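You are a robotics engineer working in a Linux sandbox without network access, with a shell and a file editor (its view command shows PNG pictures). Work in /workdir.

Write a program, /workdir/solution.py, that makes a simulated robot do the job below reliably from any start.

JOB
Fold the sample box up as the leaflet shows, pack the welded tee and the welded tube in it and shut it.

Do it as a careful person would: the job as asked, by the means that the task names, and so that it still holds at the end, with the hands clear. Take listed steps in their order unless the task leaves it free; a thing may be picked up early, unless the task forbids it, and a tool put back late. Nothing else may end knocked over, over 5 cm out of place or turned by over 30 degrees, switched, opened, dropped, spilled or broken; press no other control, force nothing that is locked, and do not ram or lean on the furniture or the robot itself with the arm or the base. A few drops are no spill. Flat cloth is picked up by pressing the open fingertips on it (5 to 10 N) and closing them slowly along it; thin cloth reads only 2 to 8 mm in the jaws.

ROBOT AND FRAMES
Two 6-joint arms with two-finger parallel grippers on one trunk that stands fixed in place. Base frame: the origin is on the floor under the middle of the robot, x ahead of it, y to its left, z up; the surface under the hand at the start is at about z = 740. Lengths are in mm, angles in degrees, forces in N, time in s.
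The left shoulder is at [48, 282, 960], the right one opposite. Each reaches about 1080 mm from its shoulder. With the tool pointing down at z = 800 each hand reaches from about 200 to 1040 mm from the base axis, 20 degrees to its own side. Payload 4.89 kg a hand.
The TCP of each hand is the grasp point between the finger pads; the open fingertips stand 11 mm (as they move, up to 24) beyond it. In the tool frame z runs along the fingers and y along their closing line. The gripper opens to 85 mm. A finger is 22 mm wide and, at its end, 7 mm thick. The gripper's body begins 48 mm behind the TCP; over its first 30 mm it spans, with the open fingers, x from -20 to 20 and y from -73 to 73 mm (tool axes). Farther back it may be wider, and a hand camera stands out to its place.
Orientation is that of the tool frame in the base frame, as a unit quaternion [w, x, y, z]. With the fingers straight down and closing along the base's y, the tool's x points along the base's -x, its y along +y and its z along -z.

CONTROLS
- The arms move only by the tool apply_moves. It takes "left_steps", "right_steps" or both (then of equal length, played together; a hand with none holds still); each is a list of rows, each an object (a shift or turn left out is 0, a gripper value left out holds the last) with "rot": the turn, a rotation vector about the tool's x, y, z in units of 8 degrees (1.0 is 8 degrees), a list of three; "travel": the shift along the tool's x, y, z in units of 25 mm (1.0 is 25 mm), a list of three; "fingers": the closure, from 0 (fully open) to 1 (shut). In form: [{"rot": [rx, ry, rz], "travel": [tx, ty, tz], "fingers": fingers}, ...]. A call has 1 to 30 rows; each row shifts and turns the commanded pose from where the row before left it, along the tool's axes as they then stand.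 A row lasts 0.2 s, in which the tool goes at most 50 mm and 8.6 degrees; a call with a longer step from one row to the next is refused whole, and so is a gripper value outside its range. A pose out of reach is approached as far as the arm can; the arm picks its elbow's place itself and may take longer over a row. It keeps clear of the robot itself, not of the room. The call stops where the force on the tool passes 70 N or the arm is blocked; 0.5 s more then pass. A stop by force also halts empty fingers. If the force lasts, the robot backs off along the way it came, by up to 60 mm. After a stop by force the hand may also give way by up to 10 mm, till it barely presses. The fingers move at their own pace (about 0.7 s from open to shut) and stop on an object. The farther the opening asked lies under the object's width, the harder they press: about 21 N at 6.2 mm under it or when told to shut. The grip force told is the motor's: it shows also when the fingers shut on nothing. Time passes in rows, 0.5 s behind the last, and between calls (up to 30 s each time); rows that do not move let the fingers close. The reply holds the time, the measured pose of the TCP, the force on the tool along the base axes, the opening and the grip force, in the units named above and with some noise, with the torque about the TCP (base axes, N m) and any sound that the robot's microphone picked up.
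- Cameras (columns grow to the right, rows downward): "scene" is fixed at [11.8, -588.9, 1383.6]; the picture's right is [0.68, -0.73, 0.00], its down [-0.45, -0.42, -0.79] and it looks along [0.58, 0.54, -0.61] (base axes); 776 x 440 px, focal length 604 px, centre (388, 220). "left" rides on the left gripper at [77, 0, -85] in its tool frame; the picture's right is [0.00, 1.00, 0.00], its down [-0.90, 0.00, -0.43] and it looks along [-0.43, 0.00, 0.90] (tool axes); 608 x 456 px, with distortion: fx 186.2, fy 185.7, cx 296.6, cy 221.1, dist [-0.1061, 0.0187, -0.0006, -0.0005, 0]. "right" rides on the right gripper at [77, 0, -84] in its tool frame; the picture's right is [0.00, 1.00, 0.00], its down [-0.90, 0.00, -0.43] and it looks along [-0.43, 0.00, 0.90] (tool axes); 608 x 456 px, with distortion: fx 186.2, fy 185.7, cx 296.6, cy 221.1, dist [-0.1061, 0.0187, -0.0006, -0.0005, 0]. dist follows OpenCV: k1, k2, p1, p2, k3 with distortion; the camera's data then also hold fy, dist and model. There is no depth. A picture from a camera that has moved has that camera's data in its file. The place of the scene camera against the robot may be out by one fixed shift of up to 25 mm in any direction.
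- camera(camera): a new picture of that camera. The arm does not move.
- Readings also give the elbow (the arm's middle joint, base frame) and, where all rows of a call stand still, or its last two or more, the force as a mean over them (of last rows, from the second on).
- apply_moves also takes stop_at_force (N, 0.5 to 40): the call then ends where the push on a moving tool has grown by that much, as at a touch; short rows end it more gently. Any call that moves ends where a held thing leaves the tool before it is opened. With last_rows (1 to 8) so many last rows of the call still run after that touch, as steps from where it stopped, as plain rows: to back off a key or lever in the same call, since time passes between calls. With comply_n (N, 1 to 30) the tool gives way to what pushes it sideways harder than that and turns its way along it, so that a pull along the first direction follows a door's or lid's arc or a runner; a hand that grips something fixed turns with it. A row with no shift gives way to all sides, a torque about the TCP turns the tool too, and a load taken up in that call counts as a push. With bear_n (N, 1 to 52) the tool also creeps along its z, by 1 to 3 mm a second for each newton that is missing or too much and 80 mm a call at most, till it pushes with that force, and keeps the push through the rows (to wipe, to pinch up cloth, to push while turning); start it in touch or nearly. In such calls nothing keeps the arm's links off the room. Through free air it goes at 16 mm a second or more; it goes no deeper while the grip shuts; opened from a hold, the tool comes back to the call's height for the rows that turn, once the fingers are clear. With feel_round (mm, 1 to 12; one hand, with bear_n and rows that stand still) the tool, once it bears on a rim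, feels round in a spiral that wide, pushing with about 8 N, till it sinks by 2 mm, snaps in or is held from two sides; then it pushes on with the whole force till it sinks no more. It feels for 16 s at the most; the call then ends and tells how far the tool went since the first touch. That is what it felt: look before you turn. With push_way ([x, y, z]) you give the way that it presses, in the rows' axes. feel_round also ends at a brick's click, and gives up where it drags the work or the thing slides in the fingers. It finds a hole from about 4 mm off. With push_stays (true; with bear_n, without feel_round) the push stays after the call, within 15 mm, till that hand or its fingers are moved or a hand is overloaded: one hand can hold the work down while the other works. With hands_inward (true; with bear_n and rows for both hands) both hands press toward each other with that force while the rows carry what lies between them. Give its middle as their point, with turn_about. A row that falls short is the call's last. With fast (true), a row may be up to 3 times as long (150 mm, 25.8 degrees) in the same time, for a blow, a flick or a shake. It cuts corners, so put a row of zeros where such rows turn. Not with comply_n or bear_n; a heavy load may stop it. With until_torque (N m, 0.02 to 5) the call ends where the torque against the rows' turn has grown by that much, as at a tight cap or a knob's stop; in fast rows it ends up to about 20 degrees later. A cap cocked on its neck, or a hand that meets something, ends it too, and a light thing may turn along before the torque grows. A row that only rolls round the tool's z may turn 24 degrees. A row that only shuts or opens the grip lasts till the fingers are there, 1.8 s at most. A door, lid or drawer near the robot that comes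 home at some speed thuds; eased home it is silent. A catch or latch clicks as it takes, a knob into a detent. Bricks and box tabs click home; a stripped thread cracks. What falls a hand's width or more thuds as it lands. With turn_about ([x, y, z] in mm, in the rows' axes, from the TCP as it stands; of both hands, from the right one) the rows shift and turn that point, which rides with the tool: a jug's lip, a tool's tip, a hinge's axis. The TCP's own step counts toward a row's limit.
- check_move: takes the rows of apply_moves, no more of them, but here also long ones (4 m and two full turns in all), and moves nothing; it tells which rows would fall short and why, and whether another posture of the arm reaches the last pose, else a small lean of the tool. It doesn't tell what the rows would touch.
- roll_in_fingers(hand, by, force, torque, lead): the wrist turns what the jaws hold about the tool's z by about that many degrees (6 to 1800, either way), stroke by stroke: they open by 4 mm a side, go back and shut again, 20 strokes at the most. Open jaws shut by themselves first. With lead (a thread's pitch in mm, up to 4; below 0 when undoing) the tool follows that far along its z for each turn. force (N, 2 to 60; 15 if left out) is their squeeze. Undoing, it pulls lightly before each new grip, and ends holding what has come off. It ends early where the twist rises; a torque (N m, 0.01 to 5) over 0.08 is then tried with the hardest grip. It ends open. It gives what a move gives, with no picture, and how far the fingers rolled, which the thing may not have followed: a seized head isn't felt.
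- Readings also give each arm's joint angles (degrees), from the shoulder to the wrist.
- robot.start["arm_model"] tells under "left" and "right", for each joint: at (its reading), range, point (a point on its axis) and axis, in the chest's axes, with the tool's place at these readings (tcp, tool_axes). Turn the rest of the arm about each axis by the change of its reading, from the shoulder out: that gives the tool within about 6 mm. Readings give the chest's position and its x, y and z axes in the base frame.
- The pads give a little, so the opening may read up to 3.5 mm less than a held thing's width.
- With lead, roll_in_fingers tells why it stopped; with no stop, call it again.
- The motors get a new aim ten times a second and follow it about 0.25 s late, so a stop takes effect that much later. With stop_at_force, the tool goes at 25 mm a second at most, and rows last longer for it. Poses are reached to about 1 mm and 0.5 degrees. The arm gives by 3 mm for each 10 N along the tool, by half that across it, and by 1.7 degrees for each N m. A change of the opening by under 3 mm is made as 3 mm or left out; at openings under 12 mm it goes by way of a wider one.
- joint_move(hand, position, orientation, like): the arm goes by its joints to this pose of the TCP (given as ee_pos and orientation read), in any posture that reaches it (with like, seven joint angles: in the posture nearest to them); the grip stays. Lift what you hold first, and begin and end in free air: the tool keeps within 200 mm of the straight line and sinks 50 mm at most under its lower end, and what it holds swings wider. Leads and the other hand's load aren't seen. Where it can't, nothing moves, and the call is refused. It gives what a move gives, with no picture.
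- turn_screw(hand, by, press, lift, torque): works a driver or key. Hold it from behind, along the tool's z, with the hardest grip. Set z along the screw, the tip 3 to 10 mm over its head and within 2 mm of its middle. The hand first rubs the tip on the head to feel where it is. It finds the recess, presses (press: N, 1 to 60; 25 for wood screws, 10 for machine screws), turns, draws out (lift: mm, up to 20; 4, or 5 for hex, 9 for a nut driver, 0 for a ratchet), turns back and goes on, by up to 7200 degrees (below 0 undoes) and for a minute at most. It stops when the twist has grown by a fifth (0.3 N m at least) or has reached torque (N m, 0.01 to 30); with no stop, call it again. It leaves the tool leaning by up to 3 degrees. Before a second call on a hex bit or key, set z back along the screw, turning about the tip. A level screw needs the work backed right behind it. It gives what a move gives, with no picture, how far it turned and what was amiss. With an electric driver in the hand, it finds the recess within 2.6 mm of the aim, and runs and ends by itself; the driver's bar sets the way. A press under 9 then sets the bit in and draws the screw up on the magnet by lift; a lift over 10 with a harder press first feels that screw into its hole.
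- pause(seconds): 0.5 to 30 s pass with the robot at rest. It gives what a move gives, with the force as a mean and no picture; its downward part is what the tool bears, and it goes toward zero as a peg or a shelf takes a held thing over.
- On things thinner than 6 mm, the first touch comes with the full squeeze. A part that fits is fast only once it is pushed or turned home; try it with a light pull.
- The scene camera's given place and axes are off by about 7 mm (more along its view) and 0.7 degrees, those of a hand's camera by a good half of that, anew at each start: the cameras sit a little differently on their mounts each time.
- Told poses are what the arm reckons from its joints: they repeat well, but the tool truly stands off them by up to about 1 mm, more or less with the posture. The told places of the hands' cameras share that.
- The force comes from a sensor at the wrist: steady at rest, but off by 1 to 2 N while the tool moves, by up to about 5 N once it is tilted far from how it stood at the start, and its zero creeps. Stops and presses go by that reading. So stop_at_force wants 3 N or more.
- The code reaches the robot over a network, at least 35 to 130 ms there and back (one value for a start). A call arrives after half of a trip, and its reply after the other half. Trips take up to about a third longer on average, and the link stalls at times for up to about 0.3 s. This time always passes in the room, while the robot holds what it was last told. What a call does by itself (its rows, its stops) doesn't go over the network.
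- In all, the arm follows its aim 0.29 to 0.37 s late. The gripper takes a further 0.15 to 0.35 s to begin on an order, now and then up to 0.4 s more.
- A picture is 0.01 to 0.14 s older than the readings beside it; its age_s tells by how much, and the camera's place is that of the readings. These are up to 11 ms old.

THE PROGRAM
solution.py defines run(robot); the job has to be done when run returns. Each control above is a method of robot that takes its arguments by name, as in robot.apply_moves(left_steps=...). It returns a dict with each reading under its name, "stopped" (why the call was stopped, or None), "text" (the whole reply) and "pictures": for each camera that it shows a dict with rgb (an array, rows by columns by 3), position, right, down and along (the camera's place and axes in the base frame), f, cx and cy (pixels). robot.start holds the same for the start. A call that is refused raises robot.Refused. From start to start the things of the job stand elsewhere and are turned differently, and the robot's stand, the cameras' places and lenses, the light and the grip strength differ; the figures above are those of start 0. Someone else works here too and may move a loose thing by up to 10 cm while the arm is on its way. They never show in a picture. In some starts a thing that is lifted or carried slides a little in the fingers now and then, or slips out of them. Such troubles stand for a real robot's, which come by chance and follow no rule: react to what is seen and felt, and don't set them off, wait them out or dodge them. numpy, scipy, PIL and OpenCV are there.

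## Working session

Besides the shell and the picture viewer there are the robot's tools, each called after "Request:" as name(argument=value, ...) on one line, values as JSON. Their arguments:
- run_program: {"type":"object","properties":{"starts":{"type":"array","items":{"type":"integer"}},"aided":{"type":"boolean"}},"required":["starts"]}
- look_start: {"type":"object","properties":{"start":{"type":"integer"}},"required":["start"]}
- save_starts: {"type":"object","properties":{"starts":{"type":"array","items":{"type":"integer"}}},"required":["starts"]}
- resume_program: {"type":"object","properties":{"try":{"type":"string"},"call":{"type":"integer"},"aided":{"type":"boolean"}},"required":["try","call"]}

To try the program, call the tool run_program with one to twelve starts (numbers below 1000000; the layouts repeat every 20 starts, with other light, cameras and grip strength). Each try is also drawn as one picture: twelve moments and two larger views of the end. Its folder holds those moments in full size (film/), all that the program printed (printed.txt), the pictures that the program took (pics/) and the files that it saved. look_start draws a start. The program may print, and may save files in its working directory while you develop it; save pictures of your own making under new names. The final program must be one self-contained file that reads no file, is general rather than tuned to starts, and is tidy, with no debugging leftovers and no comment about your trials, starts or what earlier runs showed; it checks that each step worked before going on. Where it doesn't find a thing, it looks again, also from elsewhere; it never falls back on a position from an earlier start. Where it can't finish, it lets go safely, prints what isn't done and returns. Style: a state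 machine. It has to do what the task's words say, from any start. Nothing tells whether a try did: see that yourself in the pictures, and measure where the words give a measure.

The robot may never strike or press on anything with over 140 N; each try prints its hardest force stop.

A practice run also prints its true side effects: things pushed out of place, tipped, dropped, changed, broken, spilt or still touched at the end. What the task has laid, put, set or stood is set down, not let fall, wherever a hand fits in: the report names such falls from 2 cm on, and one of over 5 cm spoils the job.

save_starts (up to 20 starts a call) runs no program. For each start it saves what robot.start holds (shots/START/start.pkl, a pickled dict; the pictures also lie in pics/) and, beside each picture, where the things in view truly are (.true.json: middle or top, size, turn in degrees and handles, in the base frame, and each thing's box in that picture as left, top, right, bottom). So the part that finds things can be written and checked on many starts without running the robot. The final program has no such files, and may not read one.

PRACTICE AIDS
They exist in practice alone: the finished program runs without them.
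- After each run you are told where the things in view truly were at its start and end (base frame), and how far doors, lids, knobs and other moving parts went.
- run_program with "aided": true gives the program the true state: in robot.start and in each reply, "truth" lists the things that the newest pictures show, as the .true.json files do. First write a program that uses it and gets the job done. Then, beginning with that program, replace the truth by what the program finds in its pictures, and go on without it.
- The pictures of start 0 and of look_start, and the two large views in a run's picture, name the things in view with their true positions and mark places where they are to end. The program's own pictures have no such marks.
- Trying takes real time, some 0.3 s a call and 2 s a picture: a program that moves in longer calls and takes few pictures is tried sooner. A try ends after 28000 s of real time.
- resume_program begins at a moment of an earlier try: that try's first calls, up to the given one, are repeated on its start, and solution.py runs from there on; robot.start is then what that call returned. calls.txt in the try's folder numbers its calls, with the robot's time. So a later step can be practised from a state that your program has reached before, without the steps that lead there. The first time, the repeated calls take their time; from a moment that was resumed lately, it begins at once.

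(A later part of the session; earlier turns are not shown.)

```bash
cd /workdir && sed -n 980,1465p solution.py
```

```text
    hold(front, box, np.array([0, -78.5, WALL]), 45, 20)
    lower_lid(back, box)
    front.move(front.shifted(UP * 10), step=2)
    front.p = front.measured()[0]
    tilt_lid(back, box, 40)
    tuck_flap(front, box)
    tilt_lid(back, box, 22)
    front.move(front.shifted(box.way(-60 * Y)), step=4)
    front.fly(front.shifted(UP * 55))
    back.fly(back.drawn_back(100))
    press_lid(front, box)


# ---------------------------------------------------------------------------------------------- the job

class Job:
    """The states of the job. Each looks, does what is left of its step, checks it, and returns the next state."""

    def __init__(self, robot):
        self.robot = robot
        self.left, self.right = Hand(robot, 'left'), Hand(robot, 'right')
        self.front = self.back = None   # the hands again, by the end of the box that they work from
        self.holder = None              # the hand that pins the box down
        self.box = None
        self.station = None             # the place on the table where the box is folded
        self.unsure = ()                # the creases that the last fold may have changed
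        self.parts = {}
        self.fallen = set()             # the parts that have slipped from the fingers since they were last picked up

    # ---- looking

    def lid_raised(self):
        return 'back' in self.unsure

    def go_to_post(self, hand, y=150, z=170):
        """Takes a hand to where it looks at the box from its own end, above all that stands on the table."""
        if hand is self.back and self.lid_raised():
            y, z = y + 150, 260
        end = 1 if hand is self.back else -1
        y = min(y + max(end * self.station.local(self.box.at([0, 0, 0]))[1], 0), 560)
        hand.hop(self.station.pose([35, end * y, z], width=85))

    def look(self, hand):
        """Measures the box anew. With the lid raised it takes both hands' cameras to see all of it."""
        hands = [hand]
        if self.lid_raised():
            self.go_to_post(self.back)
            self.unpin()
            hands = [self.back, self.front]
        for y, z in ((150, 170), (110, 250), (220, 250)):
            for hand in hands:
                self.go_to_post(hand, y, z)
            views = [hand.view() for hand in hands]
            if self.box.measure(views, self.unsure):
                return views[-1]
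        raise Trouble('the box does not look as it should')

    def spot(self, view, name, least):
        """Takes note of a part if a view shows it well enough, the nearer to where it was the better."""
        def rating(part):
            return part.match - part.distance(self.parts[name]) / 1000

        other = self.parts[OTHER[name]]
        seen = sightings(view, self.station, name) + sightings(view.without(other.outlines()), self.station, name)
        if name in self.fallen and self.lid_raised():
            seen += [part for part in sightings(view, self.station, name, WALL) if abs(self.box.local(part.middle())[1] + 78) < 9]
        seen = [part for part in seen if rating(part) > least and part.distance(other) > 22]
        if seen:
            self.parts[name] = max(seen, key=rating)
        return bool(seen)

    def find_part(self, hand, name):
        """Looks for a part where it was last seen or held, then from around there."""
        last = self.station.local(self.parts[name].middle())
        limit = self.station.local(self.box.at(-10 * Y))[1] if self.lid_raised() else ACROSS if hand is self.front else np.inf
        shifts = (0, 0, 130), (-40, -90, 190), (40, 90, 190), (100, -30, 200), (0, 0, 150)
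        for shift, least in zip(shifts, (0.72, 0.68, 0.64, 0.62, 0.55)):
            x, y, z = last + shift
            # The leaflet leans back, so the higher the hand is, the farther out it may go.
            place = self.station.at([np.clip(x, -30, z), min(y, limit), 0])
            place += unit(hand.foot - place) * max(hand.distance(place) - FAR, 0)
            hand.hop(tool_pose(place + UP * z, camera=self.station.way(-X), width=85))
            view = hand.view()
            if self.spot(view, name, least) or self.spot(view.in_glare(), name, 0.8):
                return
        raise Trouble(f'the {name} is not to be seen')

    def find_both_parts(self, views):
        """Picks the tee and the tube out of these views, and out of more from both ends of the table if in doubt."""
        seen = {name: [] for name in SHAPES}
        for y, hand in [*itertools.product((300, 520), (self.front, self.back)), (None, None)]:
            for view, name in itertools.product(views, seen):
                seen[name] += sightings(view, self.station, name)
            pairs = [pair for pair in itertools.product(*seen.values()) if Part.distance(*pair) > 40]
            best = max(pairs, key=lambda pair: pair[0].match + pair[1].match, default=())
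            if best and min(part.match for part in best) > (0.85 if hand else 0.65):
                self.parts = dict(zip(seen, best))
                return
            if hand:
                self.go_to_post(hand, y)
                views = [hand.view()]
        raise Trouble('the tee and the tube are not both to be seen')

    def calibrate(self, hand):
        """Learns how a hand's camera sits, from pictures of the flat blank from several sides; returns some of them."""
        middle, views = self.box.at([0, 60, 0]), []
        for bearing, x, y in ((0, 30, 110), (-70, -10, 0), (70, -10, 0), (0, 30, -30)):
            camera = rotation(UP * bearing * hand.side) @ -X
            hand.fly(tool_pose(middle + [x, y * hand.side, 170], camera=camera, width=85))
            views.append(hand.view())
        hand.fly(tool_pose(np.array([middle[0] + 30, 350 * hand.side, TABLE + 260]), width=85))
        hand.mount[:] = 0
        self.box.search(views)
        if self.box.refine(views, POSE, hand.mount) < 0.9:
            hand.mount[:] = 0
            raise Trouble('the pictures of the blank do not agree')
        return [views[0], views[3], hand.view()]

    # ---- keeping the box still

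    def place(self):
        """Moves the box toward the station, keeping it clear of the leaflet; tells whether it had to be moved."""
        box, station = self.box, self.station
        strict = min(box.state['side+'], box.state['side-']) < 60
        shift, angle = station.at([0, 0, 0]) - box.at([0, 0, 0]), station.state['yaw'] - box.state['yaw']
        askew = abs(angle) > (3 if strict else 8) and box.height('flap') < 8
        if askew and shift[0] > -12:
            self.go_to_post(self.back, 260)
            swing(self.front, self.back, box, angle)
            self.go_to_post(self.back, 260)
        elif askew or abs(shift[0]) > (5 if strict else 20) or abs(shift[1]) > (20 if strict else 35):
            shift *= X if askew else 1
            self.go_to_post(self.back, 250, 260)
            slide(self.front, box, shift)
        else:
            return False
        return True

    def get_ready(self):
        """Parks any part that lies in the way, and has the box at the station."""
        self.unpin()
        for _ in range(14):
            view = self.look(self.front)
            for name in self.parts:
                self.spot(view, name, 0.75)
            if not (self.park_a_part() or self.place()):
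                return
        raise Trouble('the box does not get to its place')

    def pin(self, holder, point, force=40):
        """Has one hand hold the box down at the station, and the other look at it."""
        self.get_ready()
        worker = self.back if holder is self.front else self.front
        if holder is self.back:
            self.look(holder)
        self.go_to_post(worker)
        aim = self.box.at(point)
        hold(holder, self.box, np.array(point, float), 30 if holder is self.front else -30, force)
        self.holder = holder
        if not self.lid_raised():
            self.look(worker)
        if np.linalg.norm(self.box.at(point) - aim) > 8:
            raise Trouble('the box was not where the fingers came down')

    def unpin(self):
        if self.holder:
            release(self.holder)
            self.go_to_post(self.holder)
            self.holder = None

    def fold(self, hand, expected, action, *arguments):
        """Works on some creases, which should come to about the expected angles, and measures them."""
        self.unsure = tuple(expected)
        action(hand, self.box, *arguments)
        self.box.state.update(expected)
        self.look(hand)

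    def require(self, crease, low, high=120):
        if not low <= self.box.state[crease] <= high:
            raise Trouble(f'the {crease.rstrip("+-")} crease stands at {self.box.state[crease]:.0f} degrees')

    def lift(self, hand, panel, expected, *arguments):
        """Gets a panel's edge far enough off the table for a finger to pass under it."""
        if self.box.height(panel) < 15:
            self.fold(hand, expected, scoop, *arguments)
        if self.box.height(panel) < 13:
            raise Trouble(f'the {panel.rstrip("+-")} panel did not come off the table')

    # ---- moving the parts

    def pick(self, hand, name):
        """Takes a part across its middle and lifts it a little; returns how far it may hang below the fingertips."""
        self.fallen.discard(name)
        part = self.parts[name]
        along = rotation(UP * part.state['yaw'])[:, 0]
        camera = along * np.sign(along @ [-1, 0.5 * np.sign(part.state['y']), 0])
        pointing, width = hand.downward(part.middle()), 48 if part.toppled else 32
        if self.is_packed(name) and self.box.local(part.middle())[1] < -22:
            pointing = self.box.way(ray(-110))
        elif name == 'tee' and not part.toppled and part.distance(self.parts['tube']) < 70:
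            width = 18   # just round the web, clear of the tube
        depth = (8 if self.box.covers(part.middle()) else 6) + width / 2 * np.linalg.norm(pointing[:2])

        def pose(z):
            return tool_pose(part.middle() + UP * (part.level + z), pointing, camera)

        hand.fly(pose(110), pose(60), width=width)
        if hand.touch(pose(depth), step=5):
            raise Trouble(f'the fingers came down on something at the {name}')
        now = copy.deepcopy(part).fit(hand.view())
        if now.match < 0.5 or now.distance(part) > 10:
            raise Trouble(f'the {name} is no longer where it was seen')
        if not 1.2 < hand.grip(0) < 42:
            raise Trouble(f'the {name} is not between the fingers')
        hand.carrying = True
        # A toppled tee turns in the fingers till they hold its plate's rim; after a leaning grip one end hangs lower.
        hang = (22 if part.toppled else depth) + part.length / 2 * abs(pointing @ along)
        hand.move(pose(hang + 26))
        return hang

    def carry(self, hand, name, route):
        """Takes the held part along a route and sets it down by touch."""
        try:
            hand.move(*route, step=16)
            if not hand.touch(hand.shifted(UP * (TABLE - hand.tips()[2])), force=4):
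                raise Trouble(f'the {name} found nothing to stand on')
        except Trouble:
            self.fallen.add(name)
            raise
        finally:
            self.parts[name].state.update(x=hand.p[0], y=hand.p[1], yaw=np.degrees(np.arctan2(hand.R[1, 0], hand.R[0, 0])))
        hand.carrying = False
        hand.grip(hand.opening() + 14)
        hand.fly(hand.shifted(UP * 110))

    def in_the_way(self, points):
        """Whether any of these points is where the blank or the hands have to go, or on the lid's side."""
        x, y, _ = self.station.local(points).T
        if np.any((y > -210) | (abs(x) < 28) & (y > -295)):
            return True
        x, y, _ = self.box.local(points).T
        return bool(np.any((abs(x) < 165) & (y > -210)))

    def free_spot(self, hand):
        """A bare place on the table beyond the front end, within a hand's reach; else the middle of the blank."""
        self.go_to_post(self.front, 280)
        chart = TableMap([self.front.view()])
        around = np.array([[x, y, 0] for x in range(-54, 55, 6) for y in range(-36, 37, 6)])
        for y, x in itertools.product(range(-260, -500, -15), (90, -90, 60, -60, 0, 130)):
            spot = self.station.at([x, y, 0])
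            in_reach = self.front.distance(spot) > NEAR and hand.distance(spot) < FAR
            if in_reach and chart.bare(spot + around) and not self.in_the_way(spot + around):
                return spot
        if hand is self.front:
            raise Trouble('there is no room to park a part')
        return self.box.at([0, 0, 0])

    def front_reaches(self, name):
        middle = self.parts[name].middle()
        return self.front.distance(middle) < FAR and self.station.local(middle)[1] < ACROSS

    def park_a_part(self):
        """Moves one part out of the way of the folding; tells whether there was one to move."""
        names = [name for name, part in self.parts.items() if self.in_the_way(part.corners())]
        if not names or self.box.state['front'] > 80:
            return False
        name = min(names, key=lambda name: self.station.local(self.parts[name].middle())[1])
        hand = self.front if self.front_reaches(name) else self.back
        self.go_to_post(self.back, 330 if hand is self.back else 560, 260)
        spot = self.free_spot(hand)
        if hand is self.back:
            self.go_to_post(self.front, 560, 260)
        self.find_part(hand, name)
        if hand is self.front and not self.front_reaches(name):
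            return True
        hang = self.pick(hand, name)
        inward = np.array([min(hand.p[0], self.station.state['x'] + 90), *hand.p[1:]])
        above = self.station.pose(self.station.local(spot) + UP * (hang + 26))
        self.carry(hand, name, [(inward, hand.R), (inward, above[1]), above])
        self.go_to_post(hand, 330, 260)
        self.find_part(self.front, name)
        return True

    def is_packed(self, name):
        x, y, _ = self.box.local(self.parts[name].corners()).T
        return abs(x).max() < 95 and abs(y).max() < 82

    def berth(self, name):
        """Where along the box a part is to lie: in the half that the other leaves free."""
        other = OTHER[name]
        return -25 if self.is_packed(other) and self.box.local(self.parts[other].middle())[1] > 0 else 28

    def put_in(self, name):
        route = [[0, -150, 26], [0, -135, WALL + 11], [0, -34, WALL + 11], [0, self.berth(name), 29]]
        first = 3 if self.is_packed(name) else 2 if self.parts[name].level else 0
        hang = self.pick(self.front, name)
        self.carry(self.front, name, [self.box.pose(point + UP * hang) for point in route[first:]])

    def back_off(self):
        """Frees the hands after a setback, the holder last, and takes each to its end, the one farther across first."""
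        hands = self.left, self.right
        steps = [hand.retreat for hand in hands if hand is not self.holder]
        if self.holder:
            steps.append(functools.partial(release, self.holder))
        if self.station:
            steps += [functools.partial(self.go_to_post, hand, 300, 260)
                      for hand in sorted(hands, key=lambda hand: hand.side * hand.p[1])]
        for step in steps:
            try:
                step()
            except (Trouble, self.robot.Refused) as trouble:
                print(f'While drawing back: {trouble}.')
        self.holder = None

    # ---- the states

    def survey(self):
        hands = self.left, self.right
        for hand in hands:
            hand.fly(hand.shifted(UP * max(TABLE + 320 - hand.p[2], 0)), width=85)
        for x, y in ((500, 300), (420, 160), (560, 450)):
            for hand in hands:
                hand.fly(tool_pose(np.array([x, y * hand.side, TABLE + 300]), width=85))
            views = [hand.view() for hand in hands]
            box = find_blank(views + [View(self.robot.camera(camera='scene')['pictures']['scene'], np.zeros(6))])
            if box:
                self.box = box
                break
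        else:
            raise Trouble('the blank is not to be seen')
        for hand in hands:
            hand.fly(tool_pose(np.array([500, 350 * hand.side, TABLE + 300]), width=85))
        views += self.calibrate(self.left) + self.calibrate(self.right)
        lid_side = self.box.lid_side
        self.front, self.back = hands[::-lid_side]
        y = np.clip(self.box.state['y'] * lid_side, -30, 0) * lid_side
        edge, yaw = TableMap(views).front_edge(y)
        self.station = Box(edge + INSET, y, yaw, lid_side)
        self.find_both_parts(views)
        return 'clear'

    def clear(self):
        self.get_ready()
        return 'sides'

    def sides(self):
        for s, mark in ((-1, '-'), (1, '+')):
            side = 'side' + mark
            if not 78 < self.box.state[side] < 112:
                self.pin(self.front, [-13 * s, -35, CARD])
                self.lift(self.back, side, {side: 22}, np.array([140 * s, 10, 0]), s * X, 49, 32, Y)
                self.fold(self.back, {side: 94, 'front ear' + mark: -38, 'back ear' + mark: -38}, bend_side, s)
                self.require(side, 78, 112)
        return 'back_ears'

    def ears(self, hand, end, sy):
        for s, mark in ((1, '+'), (-1, '-')):
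            ear = f'{end} ear{mark}'
            if self.box.state[ear] < 40:
                self.fold(hand, {ear: 84, 'side' + mark: 86}, bend_ear, s, sy)
                self.require(ear, 40)
                self.box.state[ear] = 84

    def back_ears(self):
        self.pin(self.front, [0, -5, CARD], 20)
        self.ears(self.back, 'back', 1)
        return 'front_ears'

    def front_ears(self):
        self.pin(self.back, [0, 25, CARD])
        self.ears(self.front, 'front', -1)
        return 'front_wall'

    def front_wall(self):
        if not self.holder:
            self.pin(self.back, [0, 25, CARD])
        if self.box.state['front'] < 38:
            self.lift(self.front, 'inner', {'top': 14, 'inner': 8}, np.array([0, -184, 0]), -Y, 51, 37)
            self.fold(self.front, {'front': 50, 'top': 16, 'inner': 2}, raise_front)
            self.require('front', 38)
        return 'inner_wall'

    def inner_wall(self):
        if not self.holder:
            self.pin(self.back, [0, 25, CARD])
        locked = {'front': 89.5, 'top': 88, 'inner': 91.5}
        crease_front(self.front, self.box)
        roll_front(self.front, self.box)
        self.box.state.update(locked | dict.fromkeys(('side+', 'side-', 'front ear+', 'front ear-'), 89.5))
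        self.fold(self.front, locked, seat_front)
        self.require('front', 80)
        if self.box.height('inner') > 62:
            raise Trouble('the inner wall has come up again')
        self.box.state.update(locked)
        self.unsure = ()
        return 'back_wall'

    def back_wall(self):
        self.pin(self.front, [0, -30, CARD])
        self.lift(self.back, 'flap', {'lid': 6, 'flap': 11}, np.array([0, 323.6, 0]), Y, 193, 104)
        self.fold(self.back, {'back': 48, 'lid': 36, 'flap': 5}, raise_back)
        self.require('back', 30)
        self.require('lid', 20)
        return 'wings'

    def wings(self):
        for s, wing in ((-1, 'wing-'), (1, 'wing+')):
            if self.box.state[wing] < 80:
                self.pin(self.front, [0, -30, CARD])
                back, lid, flap = self.box.lid_angles()
                self.fold(self.back, {wing: 103, 'back': back - 3, 'lid': lid, 'flap': flap}, bend_wing, s)
                self.require(wing, 80, 150)
                self.box.state[wing] = 103
                self.unsure = 'back', 'lid', 'flap'
        return 'flap'

    def flap(self):
        self.pin(self.front, [0, -30, CARD])
        self.fold(self.back, {'flap': 53, 'back': 37, 'lid': 30}, bend_flap)
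        self.require('flap', 35)
        return 'pack'

    def pack(self):
        for name in sorted(self.parts, key=lambda name: -self.box.local(self.parts[name].middle())[1]):
            self.look(self.front)
            self.find_part(self.front, name)
            x, y, _ = self.box.local(self.parts[name].middle())
            if abs(x) < 140 and -140 < y < -85 and not self.parts[name].level:
                # It lies so close in front of the box that no finger fits in between.
                slide(self.front, self.box, self.box.way((y + 152) * Y), self.berth(name))
                return 'pack'
            if not self.is_packed(name) or name in self.fallen and y > -50:
                self.put_in(name)
        self.look(self.front)
        for name in self.parts:
            self.find_part(self.front, name)
            if not self.is_packed(name):
                raise Trouble(f'the {name} is not in the box')
        return 'shut'

    def lid_is_below(self, height):
        return self.box.state['back'] > 75 and self.box.height('lid') < height

    def shut(self):
        self.look(self.front)
        closed = {'back': 88, 'lid': 94, 'flap': 86}
        if self.lid_is_below(WALL + 45):
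            self.fold(self.front, closed, press_lid)
        else:
            self.fold(self.front, closed, shut_lid, self.back)
        if not self.lid_is_below(WALL + 16):
            raise Trouble('the lid does not stay down')
        return 'done'


STATES = {
    'survey': 'find the blank and the parts',
    'clear': 'make room for the folding',
    'sides': 'stand the side walls up',
    'back_ears': 'turn the back ears in',
    'front_ears': 'turn the front ears in',
    'front_wall': 'stand the front wall up',
    'inner_wall': 'roll the inner wall over and lock it',
    'back_wall': 'stand the back wall and the lid up',
    'wings': "bend the lid's wings in",
    'flap': "bend the lid's flap in",
    'pack': 'pack the tee and the tube',
    'shut': 'shut the lid',
}
TRIES = 8


def run(robot):
    job, state, visits = Job(robot), 'survey', collections.Counter()
    while state != 'done' and visits[state] < TRIES:
        visits[state] += 1
        try:
            state = getattr(job, state)()
        except (Trouble, robot.Refused) as trouble:
            print(f'Could not {STATES[state]}: {trouble}.')
            job.back_off()
    if state == 'done':
        print('The box is folded, packed and shut.')
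    else:
        job.back_off()
        print('Not done: ' + '; '.join(list(STATES.values())[list(STATES).index(state):]) + '.')
```

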